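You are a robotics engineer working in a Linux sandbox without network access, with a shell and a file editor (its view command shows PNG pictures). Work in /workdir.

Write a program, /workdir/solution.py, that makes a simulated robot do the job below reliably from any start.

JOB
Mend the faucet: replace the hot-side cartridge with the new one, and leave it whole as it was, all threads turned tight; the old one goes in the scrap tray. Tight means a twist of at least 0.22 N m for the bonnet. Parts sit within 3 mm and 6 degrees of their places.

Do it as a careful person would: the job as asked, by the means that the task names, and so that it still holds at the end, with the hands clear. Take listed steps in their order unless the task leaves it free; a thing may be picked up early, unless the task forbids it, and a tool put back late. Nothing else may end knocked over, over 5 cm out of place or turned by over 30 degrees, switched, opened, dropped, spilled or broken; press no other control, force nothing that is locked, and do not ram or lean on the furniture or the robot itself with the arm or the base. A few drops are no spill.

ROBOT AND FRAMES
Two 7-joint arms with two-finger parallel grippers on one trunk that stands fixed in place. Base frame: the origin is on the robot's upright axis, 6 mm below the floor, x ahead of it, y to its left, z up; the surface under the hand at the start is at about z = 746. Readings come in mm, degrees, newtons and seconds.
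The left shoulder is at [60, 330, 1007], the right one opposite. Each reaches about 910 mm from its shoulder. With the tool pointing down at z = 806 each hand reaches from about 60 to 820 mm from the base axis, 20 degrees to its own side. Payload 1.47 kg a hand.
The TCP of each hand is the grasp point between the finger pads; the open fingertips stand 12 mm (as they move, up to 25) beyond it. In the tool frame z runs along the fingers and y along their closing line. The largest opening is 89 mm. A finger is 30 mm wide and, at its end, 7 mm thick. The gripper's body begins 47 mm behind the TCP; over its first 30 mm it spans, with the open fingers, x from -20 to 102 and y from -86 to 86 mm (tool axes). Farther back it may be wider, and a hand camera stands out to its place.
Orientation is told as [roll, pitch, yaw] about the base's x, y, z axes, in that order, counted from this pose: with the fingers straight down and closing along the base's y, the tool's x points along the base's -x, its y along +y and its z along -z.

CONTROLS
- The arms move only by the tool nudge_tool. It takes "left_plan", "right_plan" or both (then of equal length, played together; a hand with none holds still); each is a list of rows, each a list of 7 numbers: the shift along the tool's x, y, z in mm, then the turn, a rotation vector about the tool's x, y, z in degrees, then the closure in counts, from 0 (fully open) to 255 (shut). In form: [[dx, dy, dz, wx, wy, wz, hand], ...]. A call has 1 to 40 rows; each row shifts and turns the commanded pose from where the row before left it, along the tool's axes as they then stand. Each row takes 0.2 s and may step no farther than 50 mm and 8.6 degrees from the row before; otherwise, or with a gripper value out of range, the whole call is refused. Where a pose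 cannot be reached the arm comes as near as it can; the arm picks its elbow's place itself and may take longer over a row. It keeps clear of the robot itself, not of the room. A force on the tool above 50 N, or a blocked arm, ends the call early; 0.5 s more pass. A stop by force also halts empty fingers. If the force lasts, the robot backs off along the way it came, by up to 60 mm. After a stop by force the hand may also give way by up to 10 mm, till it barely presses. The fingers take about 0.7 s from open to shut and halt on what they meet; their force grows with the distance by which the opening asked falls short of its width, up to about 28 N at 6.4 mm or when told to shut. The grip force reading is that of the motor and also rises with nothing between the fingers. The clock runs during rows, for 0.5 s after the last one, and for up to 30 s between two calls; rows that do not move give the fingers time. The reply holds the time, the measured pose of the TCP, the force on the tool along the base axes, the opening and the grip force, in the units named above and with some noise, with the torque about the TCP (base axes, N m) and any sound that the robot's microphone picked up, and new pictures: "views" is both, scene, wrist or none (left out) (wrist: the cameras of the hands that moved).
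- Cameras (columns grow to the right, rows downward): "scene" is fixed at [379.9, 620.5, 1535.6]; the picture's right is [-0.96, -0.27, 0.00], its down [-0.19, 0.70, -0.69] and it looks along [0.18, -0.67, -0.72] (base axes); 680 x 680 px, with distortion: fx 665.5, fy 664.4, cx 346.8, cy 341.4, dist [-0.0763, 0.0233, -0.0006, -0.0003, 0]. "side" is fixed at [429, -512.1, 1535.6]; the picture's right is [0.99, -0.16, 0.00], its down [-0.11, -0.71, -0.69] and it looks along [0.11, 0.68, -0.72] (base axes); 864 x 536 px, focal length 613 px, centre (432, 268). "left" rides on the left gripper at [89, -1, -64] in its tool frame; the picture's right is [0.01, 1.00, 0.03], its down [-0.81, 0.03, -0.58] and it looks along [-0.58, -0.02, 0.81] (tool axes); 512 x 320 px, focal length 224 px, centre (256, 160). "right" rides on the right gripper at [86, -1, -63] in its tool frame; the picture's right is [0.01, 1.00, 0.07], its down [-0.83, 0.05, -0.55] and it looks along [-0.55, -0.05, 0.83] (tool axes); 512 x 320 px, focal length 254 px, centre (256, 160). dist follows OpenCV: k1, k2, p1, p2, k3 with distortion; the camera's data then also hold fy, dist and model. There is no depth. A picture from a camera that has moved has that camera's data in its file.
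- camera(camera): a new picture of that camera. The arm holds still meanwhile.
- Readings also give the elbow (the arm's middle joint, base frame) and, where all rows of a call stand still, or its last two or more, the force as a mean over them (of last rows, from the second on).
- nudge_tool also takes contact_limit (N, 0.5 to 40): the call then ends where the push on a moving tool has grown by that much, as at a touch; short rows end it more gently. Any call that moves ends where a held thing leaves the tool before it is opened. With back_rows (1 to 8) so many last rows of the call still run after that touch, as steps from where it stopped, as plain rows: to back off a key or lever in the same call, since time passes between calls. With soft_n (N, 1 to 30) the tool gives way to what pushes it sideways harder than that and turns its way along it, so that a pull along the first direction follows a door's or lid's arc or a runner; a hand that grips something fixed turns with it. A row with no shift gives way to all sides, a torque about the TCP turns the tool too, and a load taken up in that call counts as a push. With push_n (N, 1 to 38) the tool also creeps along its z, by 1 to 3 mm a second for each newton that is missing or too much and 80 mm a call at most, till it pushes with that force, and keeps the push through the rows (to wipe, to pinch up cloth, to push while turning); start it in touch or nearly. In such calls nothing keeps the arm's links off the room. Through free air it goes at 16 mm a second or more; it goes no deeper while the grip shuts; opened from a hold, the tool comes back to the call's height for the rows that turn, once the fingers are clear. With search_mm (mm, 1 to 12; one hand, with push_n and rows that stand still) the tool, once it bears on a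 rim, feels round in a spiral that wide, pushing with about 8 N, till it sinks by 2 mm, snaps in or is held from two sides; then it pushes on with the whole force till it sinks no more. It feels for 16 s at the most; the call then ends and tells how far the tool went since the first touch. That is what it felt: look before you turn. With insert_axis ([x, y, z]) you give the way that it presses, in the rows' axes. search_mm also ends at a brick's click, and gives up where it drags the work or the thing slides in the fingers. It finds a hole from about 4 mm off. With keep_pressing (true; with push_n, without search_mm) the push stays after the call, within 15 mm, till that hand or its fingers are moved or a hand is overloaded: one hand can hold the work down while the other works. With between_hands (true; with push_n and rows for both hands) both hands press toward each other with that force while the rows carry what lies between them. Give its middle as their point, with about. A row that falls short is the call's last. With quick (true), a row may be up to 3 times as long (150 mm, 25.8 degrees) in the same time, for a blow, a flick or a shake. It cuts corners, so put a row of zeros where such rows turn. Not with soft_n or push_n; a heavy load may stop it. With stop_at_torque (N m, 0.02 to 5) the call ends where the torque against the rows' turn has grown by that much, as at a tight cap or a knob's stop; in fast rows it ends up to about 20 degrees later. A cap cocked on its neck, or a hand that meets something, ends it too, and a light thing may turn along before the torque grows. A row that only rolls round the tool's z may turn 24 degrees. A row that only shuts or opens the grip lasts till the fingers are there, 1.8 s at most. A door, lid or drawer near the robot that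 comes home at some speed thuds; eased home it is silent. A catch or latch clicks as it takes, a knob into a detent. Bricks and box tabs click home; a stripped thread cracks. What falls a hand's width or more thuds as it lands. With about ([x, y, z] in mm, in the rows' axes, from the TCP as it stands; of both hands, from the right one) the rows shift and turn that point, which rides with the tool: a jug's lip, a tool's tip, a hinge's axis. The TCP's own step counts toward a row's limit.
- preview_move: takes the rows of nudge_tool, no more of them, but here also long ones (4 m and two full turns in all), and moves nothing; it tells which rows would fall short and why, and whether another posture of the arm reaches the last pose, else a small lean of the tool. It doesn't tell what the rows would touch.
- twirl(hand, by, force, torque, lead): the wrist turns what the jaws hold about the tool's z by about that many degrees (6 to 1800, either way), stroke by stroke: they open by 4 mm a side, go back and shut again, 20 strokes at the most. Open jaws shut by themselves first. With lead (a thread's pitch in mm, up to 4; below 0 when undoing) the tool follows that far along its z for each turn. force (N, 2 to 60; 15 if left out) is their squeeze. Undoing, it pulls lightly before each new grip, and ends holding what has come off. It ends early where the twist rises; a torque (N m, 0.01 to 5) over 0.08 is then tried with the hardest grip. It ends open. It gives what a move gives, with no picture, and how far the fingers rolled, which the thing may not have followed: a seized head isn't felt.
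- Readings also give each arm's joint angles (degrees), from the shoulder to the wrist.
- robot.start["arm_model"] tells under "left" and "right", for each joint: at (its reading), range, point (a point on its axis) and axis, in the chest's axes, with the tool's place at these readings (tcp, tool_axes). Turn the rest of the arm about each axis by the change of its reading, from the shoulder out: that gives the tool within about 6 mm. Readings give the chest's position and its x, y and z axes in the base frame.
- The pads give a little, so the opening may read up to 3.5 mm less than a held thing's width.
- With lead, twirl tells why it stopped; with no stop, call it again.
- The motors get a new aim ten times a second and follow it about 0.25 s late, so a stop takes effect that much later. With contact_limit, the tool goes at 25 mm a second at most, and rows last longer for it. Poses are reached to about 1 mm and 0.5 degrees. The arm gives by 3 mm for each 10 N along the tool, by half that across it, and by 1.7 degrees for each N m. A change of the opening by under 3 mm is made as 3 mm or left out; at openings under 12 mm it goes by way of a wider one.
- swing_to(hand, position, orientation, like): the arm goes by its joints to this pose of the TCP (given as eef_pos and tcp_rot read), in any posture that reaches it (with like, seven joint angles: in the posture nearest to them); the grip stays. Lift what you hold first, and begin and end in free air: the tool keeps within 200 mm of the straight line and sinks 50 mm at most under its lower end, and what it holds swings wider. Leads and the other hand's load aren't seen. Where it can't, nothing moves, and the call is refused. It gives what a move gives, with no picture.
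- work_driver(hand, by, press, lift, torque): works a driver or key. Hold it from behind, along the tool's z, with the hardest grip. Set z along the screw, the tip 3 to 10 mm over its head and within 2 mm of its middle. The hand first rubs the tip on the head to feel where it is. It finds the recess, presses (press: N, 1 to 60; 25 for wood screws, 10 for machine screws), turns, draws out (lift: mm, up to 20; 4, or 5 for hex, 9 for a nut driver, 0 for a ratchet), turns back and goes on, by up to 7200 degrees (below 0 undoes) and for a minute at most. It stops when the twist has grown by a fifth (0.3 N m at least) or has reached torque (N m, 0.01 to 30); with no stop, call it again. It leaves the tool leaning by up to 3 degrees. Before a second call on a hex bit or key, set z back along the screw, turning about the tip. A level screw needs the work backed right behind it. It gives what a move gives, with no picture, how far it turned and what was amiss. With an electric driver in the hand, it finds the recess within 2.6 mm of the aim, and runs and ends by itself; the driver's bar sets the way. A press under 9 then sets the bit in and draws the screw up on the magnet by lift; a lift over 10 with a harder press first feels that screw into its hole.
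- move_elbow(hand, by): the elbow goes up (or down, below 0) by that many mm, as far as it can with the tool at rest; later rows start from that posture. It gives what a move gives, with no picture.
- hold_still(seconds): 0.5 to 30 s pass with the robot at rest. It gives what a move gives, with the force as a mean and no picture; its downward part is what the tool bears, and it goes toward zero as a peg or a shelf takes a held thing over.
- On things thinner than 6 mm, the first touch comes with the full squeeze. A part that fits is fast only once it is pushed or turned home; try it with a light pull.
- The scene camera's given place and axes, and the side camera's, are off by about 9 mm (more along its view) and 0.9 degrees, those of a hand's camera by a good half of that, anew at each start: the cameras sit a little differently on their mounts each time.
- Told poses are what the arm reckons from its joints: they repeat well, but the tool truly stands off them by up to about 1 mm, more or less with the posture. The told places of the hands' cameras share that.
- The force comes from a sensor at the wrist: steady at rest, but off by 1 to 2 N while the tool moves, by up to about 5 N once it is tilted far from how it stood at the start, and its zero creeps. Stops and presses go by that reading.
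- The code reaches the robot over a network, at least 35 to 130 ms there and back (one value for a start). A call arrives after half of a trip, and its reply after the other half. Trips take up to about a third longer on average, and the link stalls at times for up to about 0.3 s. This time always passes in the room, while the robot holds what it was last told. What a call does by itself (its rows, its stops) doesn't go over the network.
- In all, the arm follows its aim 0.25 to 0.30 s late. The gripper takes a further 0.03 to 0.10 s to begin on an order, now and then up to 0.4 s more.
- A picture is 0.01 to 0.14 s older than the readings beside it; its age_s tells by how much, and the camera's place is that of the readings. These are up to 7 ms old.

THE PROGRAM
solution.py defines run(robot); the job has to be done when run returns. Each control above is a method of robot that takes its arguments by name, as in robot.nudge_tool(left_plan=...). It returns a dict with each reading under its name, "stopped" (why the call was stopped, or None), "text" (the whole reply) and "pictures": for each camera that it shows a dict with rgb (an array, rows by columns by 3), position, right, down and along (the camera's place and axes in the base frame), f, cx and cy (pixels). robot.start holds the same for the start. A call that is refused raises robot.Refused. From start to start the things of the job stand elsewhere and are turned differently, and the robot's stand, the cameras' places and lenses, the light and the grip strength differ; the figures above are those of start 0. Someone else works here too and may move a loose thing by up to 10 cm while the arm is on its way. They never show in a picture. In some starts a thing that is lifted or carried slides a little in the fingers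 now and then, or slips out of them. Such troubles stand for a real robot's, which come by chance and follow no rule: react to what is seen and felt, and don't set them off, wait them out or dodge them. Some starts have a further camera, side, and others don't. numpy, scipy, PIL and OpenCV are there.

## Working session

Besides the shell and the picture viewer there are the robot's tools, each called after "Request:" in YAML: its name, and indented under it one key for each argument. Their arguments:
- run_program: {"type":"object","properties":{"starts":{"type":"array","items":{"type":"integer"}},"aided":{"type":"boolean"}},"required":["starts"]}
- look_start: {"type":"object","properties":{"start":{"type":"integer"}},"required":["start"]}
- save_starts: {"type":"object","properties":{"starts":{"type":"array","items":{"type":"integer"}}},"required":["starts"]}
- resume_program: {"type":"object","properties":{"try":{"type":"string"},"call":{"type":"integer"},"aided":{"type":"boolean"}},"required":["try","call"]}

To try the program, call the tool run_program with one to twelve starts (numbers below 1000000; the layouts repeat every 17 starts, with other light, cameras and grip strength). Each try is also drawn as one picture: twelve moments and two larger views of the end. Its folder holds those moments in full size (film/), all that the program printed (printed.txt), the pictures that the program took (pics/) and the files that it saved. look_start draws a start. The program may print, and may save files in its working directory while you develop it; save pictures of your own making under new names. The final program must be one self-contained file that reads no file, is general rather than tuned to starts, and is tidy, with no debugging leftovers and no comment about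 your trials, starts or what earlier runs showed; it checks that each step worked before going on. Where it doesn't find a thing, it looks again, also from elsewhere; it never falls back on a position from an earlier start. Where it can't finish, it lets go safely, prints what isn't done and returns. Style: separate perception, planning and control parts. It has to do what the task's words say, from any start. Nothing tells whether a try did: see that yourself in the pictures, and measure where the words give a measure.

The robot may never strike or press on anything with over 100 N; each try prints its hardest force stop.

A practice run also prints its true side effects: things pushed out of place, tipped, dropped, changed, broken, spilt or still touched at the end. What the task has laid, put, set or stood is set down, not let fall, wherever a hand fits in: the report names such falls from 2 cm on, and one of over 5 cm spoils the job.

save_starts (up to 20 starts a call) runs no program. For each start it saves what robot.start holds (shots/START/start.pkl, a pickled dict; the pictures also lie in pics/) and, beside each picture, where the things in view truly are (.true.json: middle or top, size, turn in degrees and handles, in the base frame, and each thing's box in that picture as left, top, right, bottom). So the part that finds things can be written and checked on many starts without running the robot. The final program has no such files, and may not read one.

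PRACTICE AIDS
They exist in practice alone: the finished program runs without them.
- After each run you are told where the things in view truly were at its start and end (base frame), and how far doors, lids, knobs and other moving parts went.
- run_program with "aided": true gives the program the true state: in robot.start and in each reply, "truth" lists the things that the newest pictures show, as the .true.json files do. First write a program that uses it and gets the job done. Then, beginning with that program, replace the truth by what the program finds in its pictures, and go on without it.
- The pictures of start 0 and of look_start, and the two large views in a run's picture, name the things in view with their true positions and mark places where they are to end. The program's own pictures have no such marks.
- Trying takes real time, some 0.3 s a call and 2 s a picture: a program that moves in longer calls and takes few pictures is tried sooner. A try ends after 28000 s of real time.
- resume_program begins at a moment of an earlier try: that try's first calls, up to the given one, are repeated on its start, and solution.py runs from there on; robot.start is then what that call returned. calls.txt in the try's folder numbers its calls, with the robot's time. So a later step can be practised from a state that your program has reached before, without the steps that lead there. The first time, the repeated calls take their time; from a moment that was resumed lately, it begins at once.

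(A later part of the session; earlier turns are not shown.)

```bash
cd /workdir && cat src/c_perception.py
```

```text
# ======================================================================================
# Perception
# ======================================================================================

EDGE_BINS = 16
BRASS_THRESHOLD = 0.42
NO_BALLS = np.zeros((0, 4))


def sample(image, pixels):
    """Bilinear values of an image at (column, row) positions; zero outside it."""
    flat = np.clip(pixels, -9, 9999).reshape(len(pixels), -1, 2).astype(np.float32)
    return cv2.remap(image, flat, None, cv2.INTER_LINEAR).reshape(pixels.shape[:-1] + image.shape[2:])


class View:
    """A picture with its camera. For a hand camera, tool and opening tell where the fingers are."""

    def __init__(self, picture, tool=None, opening=0.0):
        self.rgb = picture["rgb"]
        self.size = np.array(self.rgb.shape[1::-1])
        axes = np.array([picture[key] for key in ("right", "down", "along")], float).T
        self.told = self.camera = Pose(np.array(picture["position"], float), axes)
        self.focal = np.array([picture["f"], picture.get("fy", picture["f"])])
        self.centre = np.array([picture["cx"], picture["cy"]]) - 0.5
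        self.bend = np.array(picture.get("dist", (0, 0))[:2], float)
        self.tool, self.opening = tool, opening

    def correct(self, mount):
        """Take the camera's error on its mount into account."""
        self.camera = self.told @ mount
        return self

    @cached_property
    def halved(self):
        """The same view with half as many pixels each way."""
        picture = dict(zip(("right", "down", "along"), self.camera.axes.T), position=self.camera.place,
                       **dict(zip(("f", "fy", "cx", "cy"), np.r_[self.focal, self.centre + 1] / 2)),
                       rgb=cv2.pyrDown(self.rgb), dist=self.bend)
        return View(picture, self.tool, self.opening)

    def _stretch(self, flat):
        square = np.minimum(np.sum(flat ** 2, axis=-1, keepdims=True), 2.5)
        return 1 + square * (self.bend[0] + square * self.bend[1])

    def project(self, points):
        local = self.camera.local(points)
        flat = local[..., :2] / np.maximum(local[..., 2:], 1.0)
        return flat * self._stretch(flat) * self.focal + self.centre

    def ray(self, pixels):
        flat = seen = (np.asarray(pixels) - self.centre) / self.focal
        for _ in range(4):
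            flat = seen / self._stretch(flat)
        return unit(np.concatenate([flat, np.ones_like(flat[..., :1])], axis=-1) @ self.camera.axes.T)

    def on_level(self, pixels, z):
        """Where the rays through pixels meet the level z."""
        rays = self.ray(pixels)
        return self.camera.place + rays * (z - self.camera.place[2]) / np.minimum(rays[..., 2:], -1e-3)

    def pixel_size(self, points):
        return np.maximum(self.camera.local(points)[..., 2], 1.0) / self.focal[0]

    @cached_property
    def log(self):
        return np.log(cv2.GaussianBlur(self.rgb.astype(np.float32), (0, 0), 0.7) + 20)

    @cached_property
    def clear(self):
        """One where the picture shows the room, zero where it shows the fingers."""
        mask = np.zeros(self.rgb.shape[:2], np.uint8)
        mask[2:-2, 2:-2] = 1
        if self.tool is not None:
            for box in corners(finger_boxes(self.opening)):
                outline = cv2.convexHull(self.project(self.tool.apply(box)).astype(np.int32))
                cv2.fillConvexPoly(mask, outline, 0)
        return cv2.erode(mask, np.ones((7, 7), np.uint8)).astype(np.float32)

    def clear_of(self, balls):
        """The same mask with some balls (x, y, z, radius) taken out as well."""
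        mask = self.clear.copy()
        sight = unit(balls[:, :3] - self.camera.place)
        side = unit(np.cross(sight, self.camera.axes[:, 1]))
        cosine, sine = level(np.arange(0, 360, 30.0)).T[:2, :, None]
        for ball, a, b in zip(balls, side, np.cross(sight, side)):
            if self.camera.local(ball[:3])[2] > 1.5 * ball[3]:
                outline = self.project(ball[:3] + (ball[3] + 2) * (cosine * a + sine * b))
                cv2.fillConvexPoly(mask, np.round(outline).astype(np.int32), 0)
        return mask

    @cached_property
    def tensor(self):
        """The products xx, xy and yy of the colour gradient."""
        gx, gy = (cv2.Scharr(self.log, cv2.CV_32F, *order) / 32 for order in ((1, 0), (0, 1)))
        return np.dstack([np.sum(a * b, axis=2) for a, b in ((gx, gx), (gx, gy), (gy, gy))])

    @cached_property
    def grain(self):
        """The squared gradient that noise and the bench's grain stay under."""
        return max(5 * np.median(self.tensor[..., 0] + self.tensor[..., 2]), 0.05 ** 2)

    def edge_match(self, tensor, normals):
        """The gradient across the normals, and from 0 to 1 how much it is like an edge there."""
        x, y = normals[..., 0], normals[..., 1]
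        across = np.maximum(tensor[..., 0] * x * x + 2 * tensor[..., 1] * x * y + tensor[..., 2] * y * y, 0)
        total = tensor[..., 0] + tensor[..., 2]
        return np.sqrt(across), np.maximum(3 * across - 2 * total, 0) / (total + self.grain)

    @cached_property
    def edge_maps(self):
        normals = level(np.arange(EDGE_BINS) * 180 / EDGE_BINS).astype(np.float32)
        return np.array([cv2.GaussianBlur(self.edge_match(self.tensor, n)[1], (0, 0), 1.0) for n in normals])

    def contour(self, shape, pose):
        """A shape's contour: its points, their pixels and their normals in the picture."""
        points, tangents = shape.contour(pose.local(self.camera.place))
        pixels = self.project(pose.apply(points))
        along = unit(self.project(pose.apply(points + 0.1 * tangents)) - pixels)
        return points, pixels, along[:, ::-1] * [1, -1]

    def sees(self, points, balls):
        """Which points are in the picture and hidden neither by the fingers nor by the balls."""
        return (sample(self.clear, self.project(points)) > 0.5) & in_sight(self.camera.place, points, balls)


def in_sight(eye, points, balls):
    offsets = balls[:, :3] - eye
    along = unit(points - eye) @ offsets.T
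    hit = np.sum(offsets ** 2, axis=1) - along ** 2 < balls[:, 3] ** 2
    return ~np.any(hit & (along > 0) & (along < np.linalg.norm(points - eye, axis=1)[:, None]), axis=1)


def peak_offsets(values, weights, offsets):
    """For each row of values, the offset of its weightiest local maximum, and its column."""
    inner = values[:, 1:-1]
    peaks = (inner >= values[:, :-2]) & (inner > values[:, 2:])
    best = np.argmax(np.where(peaks, weights[:, 1:-1], -1), axis=1) + 1
    rows = np.arange(len(values))
    before, top, after = (values[rows, best + step] for step in (-1, 0, 1))
    fraction = np.clip((after - before) / np.maximum(4 * top - 2 * before - 2 * after, 1e-9), -1, 1)
    return offsets[best] + fraction * (offsets[1] - offsets[0]), best


# ---- The handles' caps, and the hand cameras' places ----------------------------------

HOT, COLD = 0, 1


def cap_likeness(view, side, pixels, z):
    """How much the picture looks like a red or blue disc in a white ring, lying at level z."""
    ring = level(np.arange(0, 360, 30.0)) * CAP_RADIUS
    spots = view.on_level(pixels, z)[:, None]
    disc, rim = (sample(view.log, view.project(spots + band))
                 for band in (0.5 * ring, 1.25 * ring - 1.5 * UP))
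    tint = np.array([1, -1.4, 0.4] if side == HOT else [-1, 0, 1])
    whiter = rim.min(axis=2) - disc.min(axis=2)
    tinted = disc @ tint - rim @ tint
    neutral = np.ptp(rim, axis=2).mean(axis=1) < 0.5
    return np.percentile(np.minimum(whiter, tinted), 12, axis=1) * neutral


def cap_candidates(view, side, z):
    """Places on the level z where the picture may show a cap, with their likeness, best first."""
    tint = view.log @ np.float32([1, -1.4, 0.4] if side == HOT else [-1, 0, 1])
    tint = cv2.morphologyEx(tint, cv2.MORPH_TOPHAT, np.ones((45, 45), np.uint8))
    pixels = np.argwhere(tint * view.clear > max(0.15, np.percentile(tint, 88)))[:, ::-1]
    found = []
    if len(pixels):
        likeness, spots = cap_likeness(view, side, pixels, z), view.on_level(pixels, z)
        while likeness.max() > 0.2 and len(found) < 6:
            found.append((spots[likeness.argmax()], likeness.max()))
            likeness[apart(spots, found[-1][0]) < 20] = 0
    return found


def find_caps(views, z):
    """The likeliest pair of a red and a blue cap, taken to lie at level z, or None."""
    reds, blues = ([found for view in views for found in cap_candidates(view, side, z)] for side in (HOT, COLD))
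    pairs = [(a * b, np.array([hot, cold])) for hot, a in reds for cold, b in blues
             if 0.75 < apart(hot, cold) / HANDLE_SPACING < 1.4]
    return max(pairs, key=lambda pair: pair[0])[1] if pairs else None


def cap_pixel(view, side, near):
    """The pixel of a cap's exact middle, or None where no whole cap shows near that point."""
    spots = [spot for spot, _ in cap_candidates(view, side, near[2]) if apart(spot, near) < 60]
    if not spots:
        return None
    spot, radius = spots[0], CAP_RADIUS
    out = level(np.arange(0, 360, 7.5))
    paleness = np.exp(view.log[..., 1 if side == HOT else 0])
    for span in (3.0, 1.5):
        radii = radius + np.linspace(-span, span, 25)
        pixels = view.project(spot + out[:, None] * radii[:, None])
        slope = ndimage.gaussian_filter1d(sample(paleness, pixels), 2, axis=1, order=1, mode="nearest")
        edge, _ = peak_offsets(slope, slope, radii)
        circle = least_squares(lambda x: out[:, :2] @ x[:2] + x[2] - edge, [0, 0, radius],
                               loss="cauchy", f_scale=0.2)
        spot, radius = spot + [*circle.x[:2], 0], circle.x[2]
    roughness = np.percentile(np.abs(circle.fun), 80)
    is_round = roughness < 0.15 + 0.3 * view.pixel_size(spot) and 0.65 < radius / CAP_RADIUS < 1.35
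    return view.project(spot) if is_round and sample(view.clear, pixels).mean() > 0.9 else None


def adjust(sightings, caps, caps_doubt):
    """The caps' places and the camera's mount error that explain (view, side, pixel) sightings."""
    def unpack(x):
        return caps + x[6:].reshape(2, 3), Pose(x[:3], turn(x[3:6]))

    def misses(x):
        places, mount = unpack(x)
        seen = [(view.correct(mount).project(places[side]) - pixel) * view.pixel_size(places[side]) / 0.25
                for view, side, pixel in sightings]
        seen = np.arcsinh(np.ravel(seen) / 2) * 2
        return np.r_[seen, x[:3] / 4, x[3:6] / 0.5, x[6:] / caps_doubt, (places[0, 2] - places[1, 2]) / 0.4]

    solution = least_squares(misses, np.zeros(12))
    return *unpack(solution.x), 0.25 * np.sqrt(np.mean(solution.fun[:2 * len(sightings)] ** 2))


# ---- Loose things, found by their contours --------------------------------------------

@dataclass
class Match:
    shape: object
    pose: Pose
    score: float = 0.0

    @property
    def middle(self):
        return self.pose.apply(self.shape.middle)


def scan(view, thing, floor, wanted, balls):
    """The best rough matches in one view for a thing that rests on a floor.

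    wanted tells for points whether to search there; what the balls cover is left out.
    """
    tile, pad = 64, 200
    mask = view.clear_of(balls)
    maps = np.pad(view.edge_maps * mask + 0.2 * (1 - mask), ((0, 0), (pad, pad), (pad, pad)),
                  constant_values=0.2)
    busy = cv2.dilate(cv2.blur(view.edge_maps.max(axis=0) * mask, (5, 5)), np.ones((tile, tile), np.uint8))
    shifts = np.mgrid[0:tile, 0:tile].reshape(2, -1).T - tile // 2
    shifts = shifts[shifts.sum(axis=1) % 2 == 0]
    stride = np.array([1, maps.shape[2]])
    shape, matches = thing.shape, []
    rests = [resting(shape, axes, np.zeros(3), floor) for axes in thing.attitudes()]
    for centre in np.mgrid[tile // 2:view.size[0]:tile, tile // 2:view.size[1]:tile].reshape(2, -1).T:
        tried = shifts[wanted(view.on_level(centre + shifts, floor + 15))]
        if not len(tried) or sample(busy, centre[None])[0] < 0.4:
            continue
        for rest in rests:
            middle = rest.apply(shape.middle)
            _, pixels, normals = view.contour(shape, rest.shifted(view.on_level(centre, middle[2]) - middle))
            if np.abs(pixels - centre).max() > pad - tile:
                continue
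            bins = np.round(bearing(normals.T) * EDGE_BINS / 180).astype(int) % EDGE_BINS
            cells = bins * maps[0].size + (np.round(pixels).astype(int) + pad) @ stride
            scores = maps.ravel()[cells[:, None] + tried @ stride].mean(axis=0)
            best = view.on_level(centre + tried[scores.argmax()], middle[2])
            matches.append(Match(shape, rest.shifted(best - middle), scores.max()))
    return distinct(matches, 14, alike=4)


def distinct(matches, count, alike=1):
    """The best matches, with at most so many alike ones at one spot."""
    kept = []
    for match in sorted(matches, key=lambda m: -m.score):
        if len(kept) < count and sum(apart(match.middle, other.middle) < 25 for other in kept) < alike:
            kept.append(match)
    return kept


def edge_offsets(view, shape, pose, balls, span):
    """For the visible contour: points, normals, pixels to the nearest edge, its quality; share seen."""
    points, pixels, normals = view.contour(shape, pose)
    offsets = np.arange(-span, span + 0.1, 0.5)
    tensor = sample(view.tensor, pixels[:, None] + normals[:, None] * offsets[:, None])
    strength, likeness = view.edge_match(tensor, normals[:, None])
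    weights = likeness * np.sqrt(strength) * np.exp(-(offsets / span) ** 2)
    miss, column = peak_offsets(strength, weights, offsets)
    quality = likeness[np.arange(len(miss)), column] * (np.abs(miss) < span - 0.4)
    seen = view.sees(pose.apply(points), balls)
    return pose.apply(points)[seen], normals[seen], miss[seen], quality[seen], seen.mean()


def refine(shape, guess, views, balls, doubt, spans=(4, 3, 2, 2)):
    """Fit a shape's pose to the edges in some views.

    doubt is how far the guess may be off along and about the base's axes.
    """
    pivot = guess.apply(shape.middle)
    prior = np.diag(1 / np.square(doubt, dtype=float))
    change, pose = np.zeros(6), guess
    for span in spans:
        normal, pull = prior.copy(), -prior @ change
        for view in views:
            points, normals, miss, quality, _ = edge_offsets(view, shape, pose, balls, span)
            arms = points - pose.apply(shape.middle)
            motions = list(np.eye(3)) + [np.cross(np.radians(axis), arms) for axis in np.eye(3)]
            pixels = view.project(points)
            slopes = np.array([np.sum((view.project(points + m) - pixels) * normals, axis=1) for m in motions])
            weights = 0.3 * quality / (1 + (3 * miss / span) ** 2)
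            normal += (slopes * weights) @ slopes.T
            pull += slopes @ (weights * miss)
        change += np.linalg.solve(normal, pull)
        turned = turn(change[3:]) @ guess.axes
        pose = Pose(pivot + change[:3] - turned @ shape.middle, turned)
    return Match(shape, pose, support(shape, pose, views, balls))


def support(shape, pose, views, balls):
    """From 0 to 1, how much of a shape's visible contour lies on edges, in its weakest direction."""
    agreed = shown = 0.0
    for view in views:
        _, normals, miss, quality, share = edge_offsets(view, shape, pose, balls, 3)
        if share > 0.15:
            slack = max(1.2, 0.8 / view.pixel_size(pose.place))
            on_edge = quality * np.exp(-0.5 * (miss / slack) ** 2)
            agreed += share * eigvalsh(normals.T * on_edge @ normals, normals.T @ normals + np.eye(2))[0]
            shown += share
    return agreed / max(shown, 0.4)


def brassiness(views, match, balls):
    """How much redder than blue a thing looks about its axis: high for brass, low for grey."""
    axis = line(UP * 4, 1.3 * match.shape.middle, 3)
    points = match.pose.apply(np.vstack([axis + 6 * out for out in level(np.arange(0, 360, 72.0))]))
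    colours = np.vstack([sample(view.log, view.project(points))[view.sees(points, balls)] for view in views])
    return np.median(colours[:, 0] - colours[:, 2]) if len(colours) else 0.0


def fit_resting(shape, guess, views, balls):
    """Fit a thing that stands or lies near a guess."""
    rocking = 8 if shape.period > 1 and guess.tilt > 10 else 0.01
    doubt = [8, 8, 0.2 + rocking / 4, rocking, rocking, 10]
    return best_of(refine(shape, guess, views, balls, doubt, spans) for spans in ((3, 3, 2), (7, 5, 4, 3, 2)))


def best_of(matches):
    return max(matches, key=lambda match: match.score)


def polish(thing, guess, views, balls):
    """The best fit among several that begin around a guess, and among a thing's sizes."""
    steps = np.vstack([np.zeros(3), 4 * level(np.arange(0, 360, 72.0))])
    return best_of(fit_resting(shape, guess.shifted(step), views, balls)
                   for shape, step in product(thing.sizes or [thing.shape], steps))


def find_resting(thing, views, room, wanted, near=False):
    """Matches for a loose thing where it is wanted, fitted to all the views, best first.

    Views from near by are also scanned at half their size.
    """
    scanned = views + [view.halved for view in views if near]
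    rough = [match for view in scanned for z in room.levels for match in
             scan(view, thing, z, lambda points: wanted(points) & (room.floor(points) == z), room.balls)]
    fits = [fit_resting(thing.shape, match.pose, views, room.balls) for match in distinct(rough, 30, alike=8)]
    fits = [polish(thing, fit.pose, views, room.balls) for fit in distinct(fits, 2 if near else 5)]
    for fit in fits:
        fit.score -= np.clip(1.5 * thing.tint * (BRASS_THRESHOLD - brassiness(views, fit, room.balls)), 0, 0.3)
    return distinct(fits, 3)


def fit_on_axis(part, views, room, rises):
    """Fit a part on the faucet's axis, about so far above its seat and turned any way."""
    guesses = [Pose(part.seat.place + UP * rise, turn(UP * yaw) @ part.seat.axes)
               for rise in rises for yaw in range(-(part.shape.period // 2), part.shape.period // 2 + 1, 9)]
    return best_of(refine(part.shape, guess, views, room.balls, [0.2, 0.2, 1.5, 0.01, 0.01, 8], (4, 3, 2))
                   for guess in guesses)


def fit_in_hand(view, shape, expected):
    """Where a held part is now; it may have slid down between the fingers."""
    fits = [refine(shape, expected.shifted(-UP * slide), [view], NO_BALLS, [0.15, 0.15, 2, 0.01, 0.01, 0.01], (3, 2))
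            for slide in range(-3, 20, 3)]
    return max(fits, key=lambda fit: fit.score - 0.002 * abs(fit.pose.place - expected.place)[2])


# ---- The bench and the leaflet --------------------------------------------------------

def bare_spots(views, faucet, radius):
    """Points of the bench around which the views show nothing but bare wood."""
    cell = 4
    x, y = np.mgrid[-420:120:cell, -560:560:cell]
    grid = faucet.frame.place + np.dstack([x, y, np.zeros_like(x)])
    bare = np.zeros(x.shape, bool)
    disc = cv2.getStructuringElement(cv2.MORPH_ELLIPSE, (2 * radius // cell + 1,) * 2)
    for view in views:
        detail = np.linalg.norm(view.log - cv2.GaussianBlur(view.log, (0, 0), 2.0), axis=2)
        plain = (cv2.blur(detail, (3, 3)) < 0.04 + 2 * np.median(detail)) * view.clear
        plain = cv2.erode(plain, np.ones((3, 3), np.uint8))
        bare |= cv2.erode((sample(plain, view.project(grid)) > 0.5).astype(np.uint8), disc) > 0
    return grid[::5, ::5][bare[::5, ::5]]


def find_leaflet(views, faucet):
    """The frame of the leaflet's lower edge behind the faucet, x pointing into the leaflet."""
    depths, widths = np.arange(55.0, 300, 1.5), np.arange(-460.0, 460, 10)
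    best, found = 0.0, None
    for slant in np.arange(-26, 26.1, 0.5):
        frame = faucet.frame @ Pose(np.zeros(3), turn(UP * slant))
        grid = frame.apply(np.dstack([*np.meshgrid(depths, widths), np.zeros((len(widths), len(depths)))]))
        steps = 0
        for view in views:
            pixels = view.project(grid)
            paler = np.gradient(sample(view.log, pixels)[..., 2], axis=1)
            steps = steps + np.tanh(paler / 0.06) * sample(view.clear, pixels)
        steps = ndimage.uniform_filter1d(steps, int(LEAFLET_WIDTH / 10), axis=0, mode="constant")
        if steps.max() > best:
            best, found = steps.max(), Pose(grid.reshape(-1, 3)[steps.argmax()], frame.axes)
    return found if best > 0.5 else faucet.frame @ Pose(np.array([120.0, 0, 0]))
```

```bash
cd /workdir && cat src/d_planning.py
```

```text
# ======================================================================================
# Planning
# ======================================================================================

CAMERA_PLACE = np.array([88.0, 0.0, -64.0])
FULL_OPENING = 88.8
GRIP_SLACKS = 26.0, 10.0
LEAST_GAP = 3.0


class Reach:
    """What one arm can reach, and how it gets there without passing the end of its wrist's roll."""

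    def __init__(self, side):
        self.sign = 1 if side == "left" else -1
        self.shoulder = np.array([60.0, 330.0 * self.sign, 1007.0])

    def split(self, pose):
        """A pose as place, lean vector and roll; the wrist's range ends at rolls of 0 and 360."""
        lean = swing(-UP, pose.z)
        yaw = bearing(-turn(-lean) @ pose.axes[:, 0])
        return np.r_[pose.place, lean, self.sign * (yaw - bearing(pose.place - self.shoulder)) % 360]

    def join(self, parts):
        yaw = bearing(parts[:3] - self.shoulder) + self.sign * parts[6]
        return Pose(parts[:3], turn(parts[3:6]) @ turn(UP * yaw) @ TOOL_DOWN)

    def stretch(self, pose):
        """The distance from the shoulder to the wrist."""
        x, y, z = pose.local(self.shoulder)
        return np.hypot(np.hypot(x, y) - 76, z + 247)

    def spare(self, pose):
        """How far a pose is from the limits of the arm's stretch and roll, and from the other, resting arm."""
        stretch = self.stretch(pose)
        from_other = apart(pose.apply([(0, 0, 0), (0, 0, -247)]), np.array([190, -400 * self.sign, 0])).min()
        return min(645 - stretch, stretch - 220, 160 - abs(self.split(pose)[6] - 180), from_other - 300)

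    def raised(self, parts, z):
        """A split pose lifted to at least a height, and drawn in as far as the arm's length asks."""
        parts = np.r_[parts[:2], max(z, parts[2]), parts[3:]]
        parts[:3] -= 1.2 * max(self.stretch(self.join(parts)) - 645, 0) * level(bearing(parts[:3] - self.shoulder))
        return parts


# ---- Ways through free air ------------------------------------------------------------

def stops(way, stride, angle):
    """Split poses along a way, no farther apart than a stride and an angle."""
    for start, end in zip(way, way[1:]):
        change = end - start
        count = int(np.ceil(np.hypot(np.linalg.norm(change[:3]) / stride, np.linalg.norm(change[3:]) / angle)))
        yield from np.linspace(start, end, count + 1)[1:]


def crossing(reach, first, last, detour, z):
    """Split poses from first to last by way of some points, at the height z but for ramps to higher ends."""
    way = np.linspace(first, last, len(detour) + 2)
    way[1:-1, :2] = detour[:, :2]
    for stop in [first, *stops(way, 33, 360)]:
        ramp = max(end[2] - 1.2 * max(apart(stop, end) - 65, 0) for end in (first, last))
        yield reach.raised(np.r_[stop[:2], ramp, stop[3:]], z)


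def hazard(faucet, way, hold):
    """How bad a way is for a part that falls: worse the higher it is, and the nearer to the faucet."""
    places = np.array([way[0], *stops(way, 12, 2.5)])[:, :3]
    nearness = np.exp(-apart(places[:, None], faucet.balls[::3, :3]).min(axis=1) / 80)
    return (places[:, 2] - faucet.bench - hold.pose.place[2]) @ (0.15 + nearness)


def route(room, reach, start, goal, opening, hold):
    """A clear way between two split poses: up, across and down.

    From under the spout or the like, it first steps aside. A part is carried low and round the faucet.
    """
    def gap(stop):
        return room.clearance(reach.join(stop), opening, hold)

    def needed(stop):
        """Near its ends a way may be as narrow as they are."""
        return min(25, *(min(0.7 * width, width - 1) + 0.2 * apart(stop, end) for end, width in ends))

    def is_clear(way):
        return all(gap(stop) >= needed(stop) for stop in stops(way, 12, 8))

    def foot_of_climb(end):
        steps = [(0, 0)] + list(product((25, 50, 90), range(0, 360, 45)))
        for foot in (end + np.r_[length * level(heading), 0, 0, 0, 0] for length, heading in steps):
            if reach.stretch(reach.join(foot)) <= max(645, reach.stretch(reach.join(end))):
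                if is_clear([end, foot, reach.raised(foot, faucet.bench + 260)]):
                    return foot
        return end

    faucet = room.faucet
    ends = [(end, gap(end)) for end in (start, goal)]
    first, last = foot_of_climb(start), foot_of_climb(goal)
    lowest = max(min(start[2], goal[2]), faucet.bench + (0 if hold else 160))
    ways = [[start, first, *crossing(reach, first, last, detour, lowest + rise), last, goal]
            for detour in faucet.detours(first, last)[:None if hold else 1] for rise in range(0, 325, 25)]
    for way in sorted(ways, key=lambda way: hazard(faucet, way, hold)) if hold else ways:
        if is_clear(way):
            return way
    raise Trouble("there is no clear way for the hand")


# ---- Where to look from ---------------------------------------------------------------

def aimed_at(target, distance, yaw, lean):
    """The tool's pose in which its camera has a target in the free middle of the picture."""
    return tool_pose(target, yaw, lean) @ Pose(-CAMERA_PLACE - distance * turn([0, -32, 0]) @ UP)


def viewpoints(room, reach, target, distance, count):
    """Poses from which the hand camera sees a target, from sides as different as possible."""
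    around = target + 14 * np.vstack([level(np.arange(0, 360, 60.0)), UP])
    options, chosen = [], []
    for yaw, lean in product(range(0, 360, 20), (0, -20, 25)):
        pose = aimed_at(target, distance, yaw, lean)
        if reach.spare(pose) > 10 and pose.place[2] > room.faucet.bench + 95 and room.clearance(pose, FULL_OPENING) > 30:
            eye = pose.apply(CAMERA_PLACE)
            merit = 2 * in_sight(eye, around, room.balls).mean() - abs(lean) / 80 + min(reach.spare(pose), 80) / 400
            options.append((pose, unit(eye - target), merit))
    while options and len(chosen) < count:
        totals = [merit + 2 * min([0.7] + [np.linalg.norm(side - other[1]) for other in chosen])
                  for _, side, merit in options]
        chosen.append(options.pop(np.argmax(totals)))
    return [option[0] for option in chosen]


# ---- How to take a part and where to leave it -----------------------------------------

@dataclass
class Hold:
    """A part between the fingers: its pose in the tool frame, its width there, and the opening that frees it.

    In a rough hold the part may turn as the fingers shut.
    """
    part: Thing
    pose: Pose
    width: float
    opening: float
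    rough: bool = False

    @property
    def lean(self):
        """By how much the tool leans when the part is upright."""
        return np.copysign(180 - self.pose.tilt, self.pose.z[0])

    @property
    def is_straight(self):
        return abs(self.lean) < 0.5

    def tool_at(self, part_pose):
        return part_pose @ self.pose.inverse()


def pad_on(point, axes, lean, width, floor, least_share=0.0):
    """The tool's pose that has a point between the pads and keeps above a floor, or None.

    The point lies at a share of the way from the TCP to the pads' edge.
    """
    pads = corners(finger_boxes(width)[[0, 4]])
    to_edge = axes @ [np.clip(-lean / 2, -15, 15), 0, fingertip(width)]
    share = max((point[2] + (pads @ axes[2]).min() - floor) / to_edge[2], least_share)
    return Pose(point - share * to_edge, axes) if share < 0.78 else None


def holds(part, pinch, slack=GRIP_SLACKS[0]):
    """The ways to take a part by a pinch as it stands or lies, with the fingers opened by some slack."""
    floor = part.foot + pinch.shoulder + 2.5
    for yaw, sign in product(pinch.yaws, (1, -1)):
        turned = part.pose @ Pose(np.zeros(3), turn(UP * yaw))
        point, closing = turned.apply(pinch.point), sign * turned.axes[:, 1]
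        slope, slant = abs(closing[2]), turn(swing(level(bearing(closing)), closing))
        for lean in pinch.leans if slope < 0.3 else ():
            axes = slant @ tool_pose(point, bearing(closing) - 90, lean).axes
            tool = pad_on(point, axes, lean, pinch.width, floor + slope * slack / 2)
            if tool:
                yield Hold(part, tool.inverse() @ part.pose, pinch.width, min(pinch.width + slack, FULL_OPENING))


def rough_holds(part):
    """Ways to take a part across any side with the fingertips, good only for moving it into the open."""
    outline, floor = part.pose.apply(part.shape.points), part.foot + 1.5
    points = part.pose.apply(np.outer((0.15, 0.4, 0.65, 0.9), UP * part.shape.height))
    for point, yaw, lean, cant in product(points, range(0, 360, 15), (0, -25, 25, 45, 60, 72, 84), (0, -12, 12)):
        axes = tool_pose(point, yaw, lean).axes @ turn([cant, 0, 0])
        x, y, z = ((outline - point) @ axes).T
        across = np.r_[-4, 4, y[(np.abs(x - np.clip(lean / 3, -10, 10)) < 21) & (z < 14)]]
        width, middle = np.ptp(across), point + axes[:, 1] * (across.min() + across.max()) / 2
        tool = pad_on(middle, axes, lean, width, floor + abs(cant) / 12, least_share=0.65)
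        if tool and width + GRIP_SLACKS[-1] < FULL_OPENING:
            yield Hold(part, tool.inverse() @ part.pose, width, width + GRIP_SLACKS[-1], rough=True)


def way_out(faucet, pose):
    """The direction in which a hand draws back: straight up from the faucet, elsewhere more along itself."""
    return UP if apart(pose.place, faucet.hot) < 20 else unit(0.5 * UP - pose.z)


def hover(faucet, hold, part_pose):
    """From where a hand goes straight to take or leave a part."""
    pose = hold.tool_at(part_pose)
    return pose.shifted(hold.part.lift * way_out(faucet, pose))


def ease(room, reach, hold, part_pose):
    """How well a hand can take or leave a part at a pose; minus infinity where it cannot."""
    pose, above = hold.tool_at(part_pose), hover(room.faucet, hold, part_pose)
    spare = min(reach.spare(pose), reach.spare(above))
    if spare < 0 or not room.off_floor(pose, finger_boxes(hold.width), 0.5):
        return -np.inf
    passes = [(Pose(place, pose.axes), hold.opening) for place in np.linspace(pose.place, above.place, 4)]
    gap = 25.0
    for hand in passes + [(above, hold.width, hold)]:
        gap = min(gap, room.clearance(*hand))
        if gap < LEAST_GAP:
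            return -np.inf
    seen = in_sight(above.apply(CAMERA_PLACE), part_pose.apply(hold.part.shape.points[::20]), room.balls)
    return gap / 10 + min(spare, 50) / 50 + seen.mean() - (180 - pose.tilt) / 20


def best_goal(room, reach, hold, goals):
    """The pose among goals at which a held part is left most easily and with least turning, after its merit."""
    def roll(pose):
        return reach.split(hold.tool_at(pose))[6]

    merits = [(ease(room, reach, hold, goal) - abs(roll(goal) - roll(hold.part.pose)) / 120, goal) for goal in goals]
    return max([(-np.inf, None)] + merits, key=itemgetter(0))


def best_carry(room, reach, candidates, goals):
    """The hold among some candidates and the goal that suit best, or None."""
    picks = [(ease(room, reach, hold, hold.part.pose), hold) for hold in candidates]
    plans = []
    for merit, hold in sorted(picks, key=itemgetter(0), reverse=True):
        if np.isinf(merit) or len(plans) == 6:
            break
        goal_merit, goal = best_goal(room, reach, hold, goals(hold))
        if goal:
            plans.append((merit + goal_merit, hold, goal))
    return max(plans, key=itemgetter(0))[1:] if plans else None


def plan_carry(room, reach, part, goals):
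    """The hold and goal for the first pinch that will do, or None. goals(hold) gives the poses to choose from."""
    for pinch, slack in product(part.pinches if part.pose.tilt < 10 else part.spare_pinches, GRIP_SLACKS):
        allowed = [hold for hold in holds(part, pinch, slack) if hold.is_straight or not part.mounted or part.slides_out]
        plan = best_carry(room, reach, allowed, goals)
        if plan:
            return plan
    return None


def plan_rough_carry(room, reach, part, goals):
    return None if part.mounted else best_carry(room, reach, rough_holds(part), goals)


def placings(spots, tilt, hold):
    """Poses in which a held part can be let go on some spots with a given tilt, the fingers level."""
    leans = {(hold.lean + sign * tilt + 180) % 360 - 180 for sign in (-1, 1) if not hold.rough}
    return [resting(hold.part.shape, tool_pose(spot, yaw, lean).axes @ hold.pose.axes, spot, spot[2])
            for lean in leans if -36 < lean < 66 for spot in spots for yaw in range(0, 360, 20)]


def layings(room, reach, spots, tilt, hold):
    """Poses in which a held part can be laid on its side, turned so that another grip can stand it up."""
    def can_stand_up(pose):
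        lying = replace(hold.part, pose=pose)
        return any(-50 < regrip.lean < 80 and np.isfinite(ease(room, reach, regrip, pose))
                   for pinch in lying.spare_pinches for regrip in holds(lying, pinch))

    return [pose for pose in placings(spots, tilt, hold)
            if np.isfinite(ease(room, reach, hold, pose)) and can_stand_up(pose)]


def shiftings(spots, hold):
    """Poses on some spots in which a held part lies as it lay before, but for a turn about the upright."""
    return [resting(hold.part.shape, turn(UP * yaw) @ hold.part.pose.axes, spot, spot[2])
            for spot in spots for yaw in range(0, 360, 30)]


def seatings(hold):
    """The poses in which a part, held along its axis, fits its seat: a round one turned any way."""
    seat = hold.part.seat
    yaws = range(0, 360, 20) if hold.part.shape.period == 1 else [0]
    return [Pose(seat.place, turn(UP * yaw) @ seat.axes) for yaw in yaws if hold.is_straight]


def free_spots(room, bare, near):
    """A few bare points of the bench with room around them, as near to a point as possible."""
    spots = []
    for spot in sorted(bare, key=lambda point: apart(point, near)):
        roomy = (apart(room.solids[:, :3], spot) - room.solids[:, 3]).min() > 70
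        if roomy and room.leaflet.local(spot)[0] < -120 and all(apart(spot, other) > 70 for other in spots):
            spots.append(spot)
    return spots[:4]
```

```bash
cd /workdir && cat src/e_control.py
```

```text
# ======================================================================================
# Control
# ======================================================================================

class Link:
    """The robot, its latest readings, and the sounds that it has picked up."""

    def __init__(self, robot):
        self.robot, self.readings, self.heard = robot, dict(robot.start), ""

    def call(self, control, **arguments):
        try:
            reply = getattr(self.robot, control)(**arguments)
        except self.robot.Refused as refusal:
            raise Trouble(f"the robot refused a call ({refusal})") from refusal
        self.readings.update(reply)
        self.heard += reply.get("text", "").partition("heard:")[2]
        return reply


class Arm:
    """One arm with its gripper and camera."""

    def __init__(self, link, side):
        self.link, self.side, self.reach = link, side, Reach(side)
        self.asked = FULL_OPENING
        self.hold = None
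        self.mount = None

    def read(self, name):
        return np.array(self.link.readings[f"{self.side}_{name}"], float)

    @property
    def pose(self):
        axes = Rotation.from_euler("xyz", self.read("tcp_rot"), degrees=True).as_matrix() @ TOOL_DOWN
        return Pose(self.read("eef_pos"), axes)

    @property
    def split_pose(self):
        """The pose, split, with the roll on the side of its range on which the wrist joint stands."""
        parts = self.reach.split(self.pose)
        parts[6] += 360 * round((self.read("joint angles")[6] + 180 - parts[6]) / 360)
        return parts

    @property
    def opening(self):
        return float(self.read("gripper_width"))

    @property
    def is_holding(self):
        if self.hold and self.hold.rough:
            return self.opening > 3
        return self.hold is not None and abs(self.opening - self.hold.width) < 2 + 0.12 * self.hold.width

    def upright_at(self, place):
        """The pose with the fingers straight down at a place, and the wrist rolled about as it is."""
        return self.reach.join(np.r_[place, 0, 0, 0, np.clip(self.split_pose[6], 40, 320)])

    @property
    def rest_pose(self):
        """A pose beside the trunk, high above the bench."""
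        return self.upright_at(self.reach.shoulder + [260, 140 * self.reach.sign, 100])

    @property
    def is_resting(self):
        return np.linalg.norm(self.pose.place - self.rest_pose.place) < 30

    @property
    def is_wound_up(self):
        """Whether the upper arm has turned so far that the shoulder may run into the end of its range."""
        return abs(self.read("joint angles")[2]) > 60

    def unwind(self):
        """Swing into the posture with the elbow straight up, if there is a way. The hand has to be in free air."""
        with suppress(Trouble):
            self.link.call("swing_to", hand=self.side, position=self.read("eef_pos").tolist(),
                           orientation=self.read("tcp_rot").tolist(),
                           like=[0, 0, 0, 110, 0, 90, float(self.split_pose[6] - 180)])

    def view(self):
        picture = self.link.call("camera", camera=self.side)["pictures"][self.side]
        return View(picture, self.pose, self.opening).correct(self.mount or Pose(np.zeros(3)))

    def play(self, rows, **options):
        """Run rows until they end or are stopped, and give the last reply."""
        closure = int(np.clip(255 * (1 - self.asked / FULL_OPENING), 0, 255))
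        rows = [[*map(float, row), closure] for row in rows]
        for first in range(0, len(rows), 40):
            reply = self.link.call("nudge_tool", **{f"{self.side}_plan": rows[first:first + 40]}, **options)
            if self.hold and "left the tool" in (reply["stopped"] or ""):
                self.link.call("hold_still", seconds=1)
            if self.hold and not self.is_holding:
                raise Mishap(f"the {self.hold.part.name} slipped out of the fingers")
            if reply["stopped"]:
                break
        return reply

    def follow(self, poses, stride, **options):
        """Go through some poses, in rows of at most a stride."""
        here, rows = self.pose, []
        for goal in poses:
            start, spin = here, turn_vector(goal.axes @ here.axes.T)
            count = int(max(np.linalg.norm(goal.place - start.place) / stride, np.linalg.norm(spin) / 8.5)) + 1
            for share in np.arange(1, count + 1) / count:
                there = Pose(start.place + share * (goal.place - start.place), turn(share * spin) @ start.axes)
                step, here = here.inverse() @ there, there
                rows.append([*step.place, *turn_vector(step.axes)])
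        return self.play(rows + [[0] * 6], **options)

    def sweep(self, way):
        """Go through free air along a way of split poses."""
        reply = self.follow(map(self.reach.join, stops(way, 36, 7.5)), 45)
        if reply["stopped"] or np.linalg.norm(self.pose.place - way[-1][:3]) > 15:
            raise Trouble(f"the {self.side} arm fell short of its aim")

    def feel(self, goal, limit=6.0, stride=5.0):
        """Go straight to a pose, and tell whether a push of limit newtons stopped the hand."""
        return bool(self.follow([goal], stride, contact_limit=limit)["stopped"])

    def slide(self, goal, limit=8.0):
        """Go straight to a pose where nothing ought to be in the way."""
        if self.feel(goal, limit):
            raise Trouble(f"something is in the way of the {self.side} hand")

    def set_opening(self, opening):
        self.asked = opening
        self.play([[0] * 6])

    def grip(self, hold):
        self.set_opening(0 if hold.rough else hold.width - 14)
        self.hold = hold
        if not self.is_holding:
            self.release()
            raise Trouble(f"the fingers missed the {hold.part.name}")

    def release(self):
        hold, self.hold = self.hold, None
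        self.set_opening(hold.opening)

    def search(self, push):
        """Press the held part down and feel round until it sinks. A last touch takes the load off the arm."""
        self.play([[0] * 6] * 10, push_n=push, search_mm=3)
        self.feel(self.pose.shifted(-UP * 10), 2, stride=1.2)

    def twirl(self, by, torque):
        """Turn what stands between the fingers along its thread; give the reason for an early end, if any."""
        lead = THREAD_PITCH if by > 0 else -THREAD_PITCH
        return self.link.call("twirl", hand=self.side, by=by, lead=lead, force=28, torque=torque)["stopped"] or ""
```

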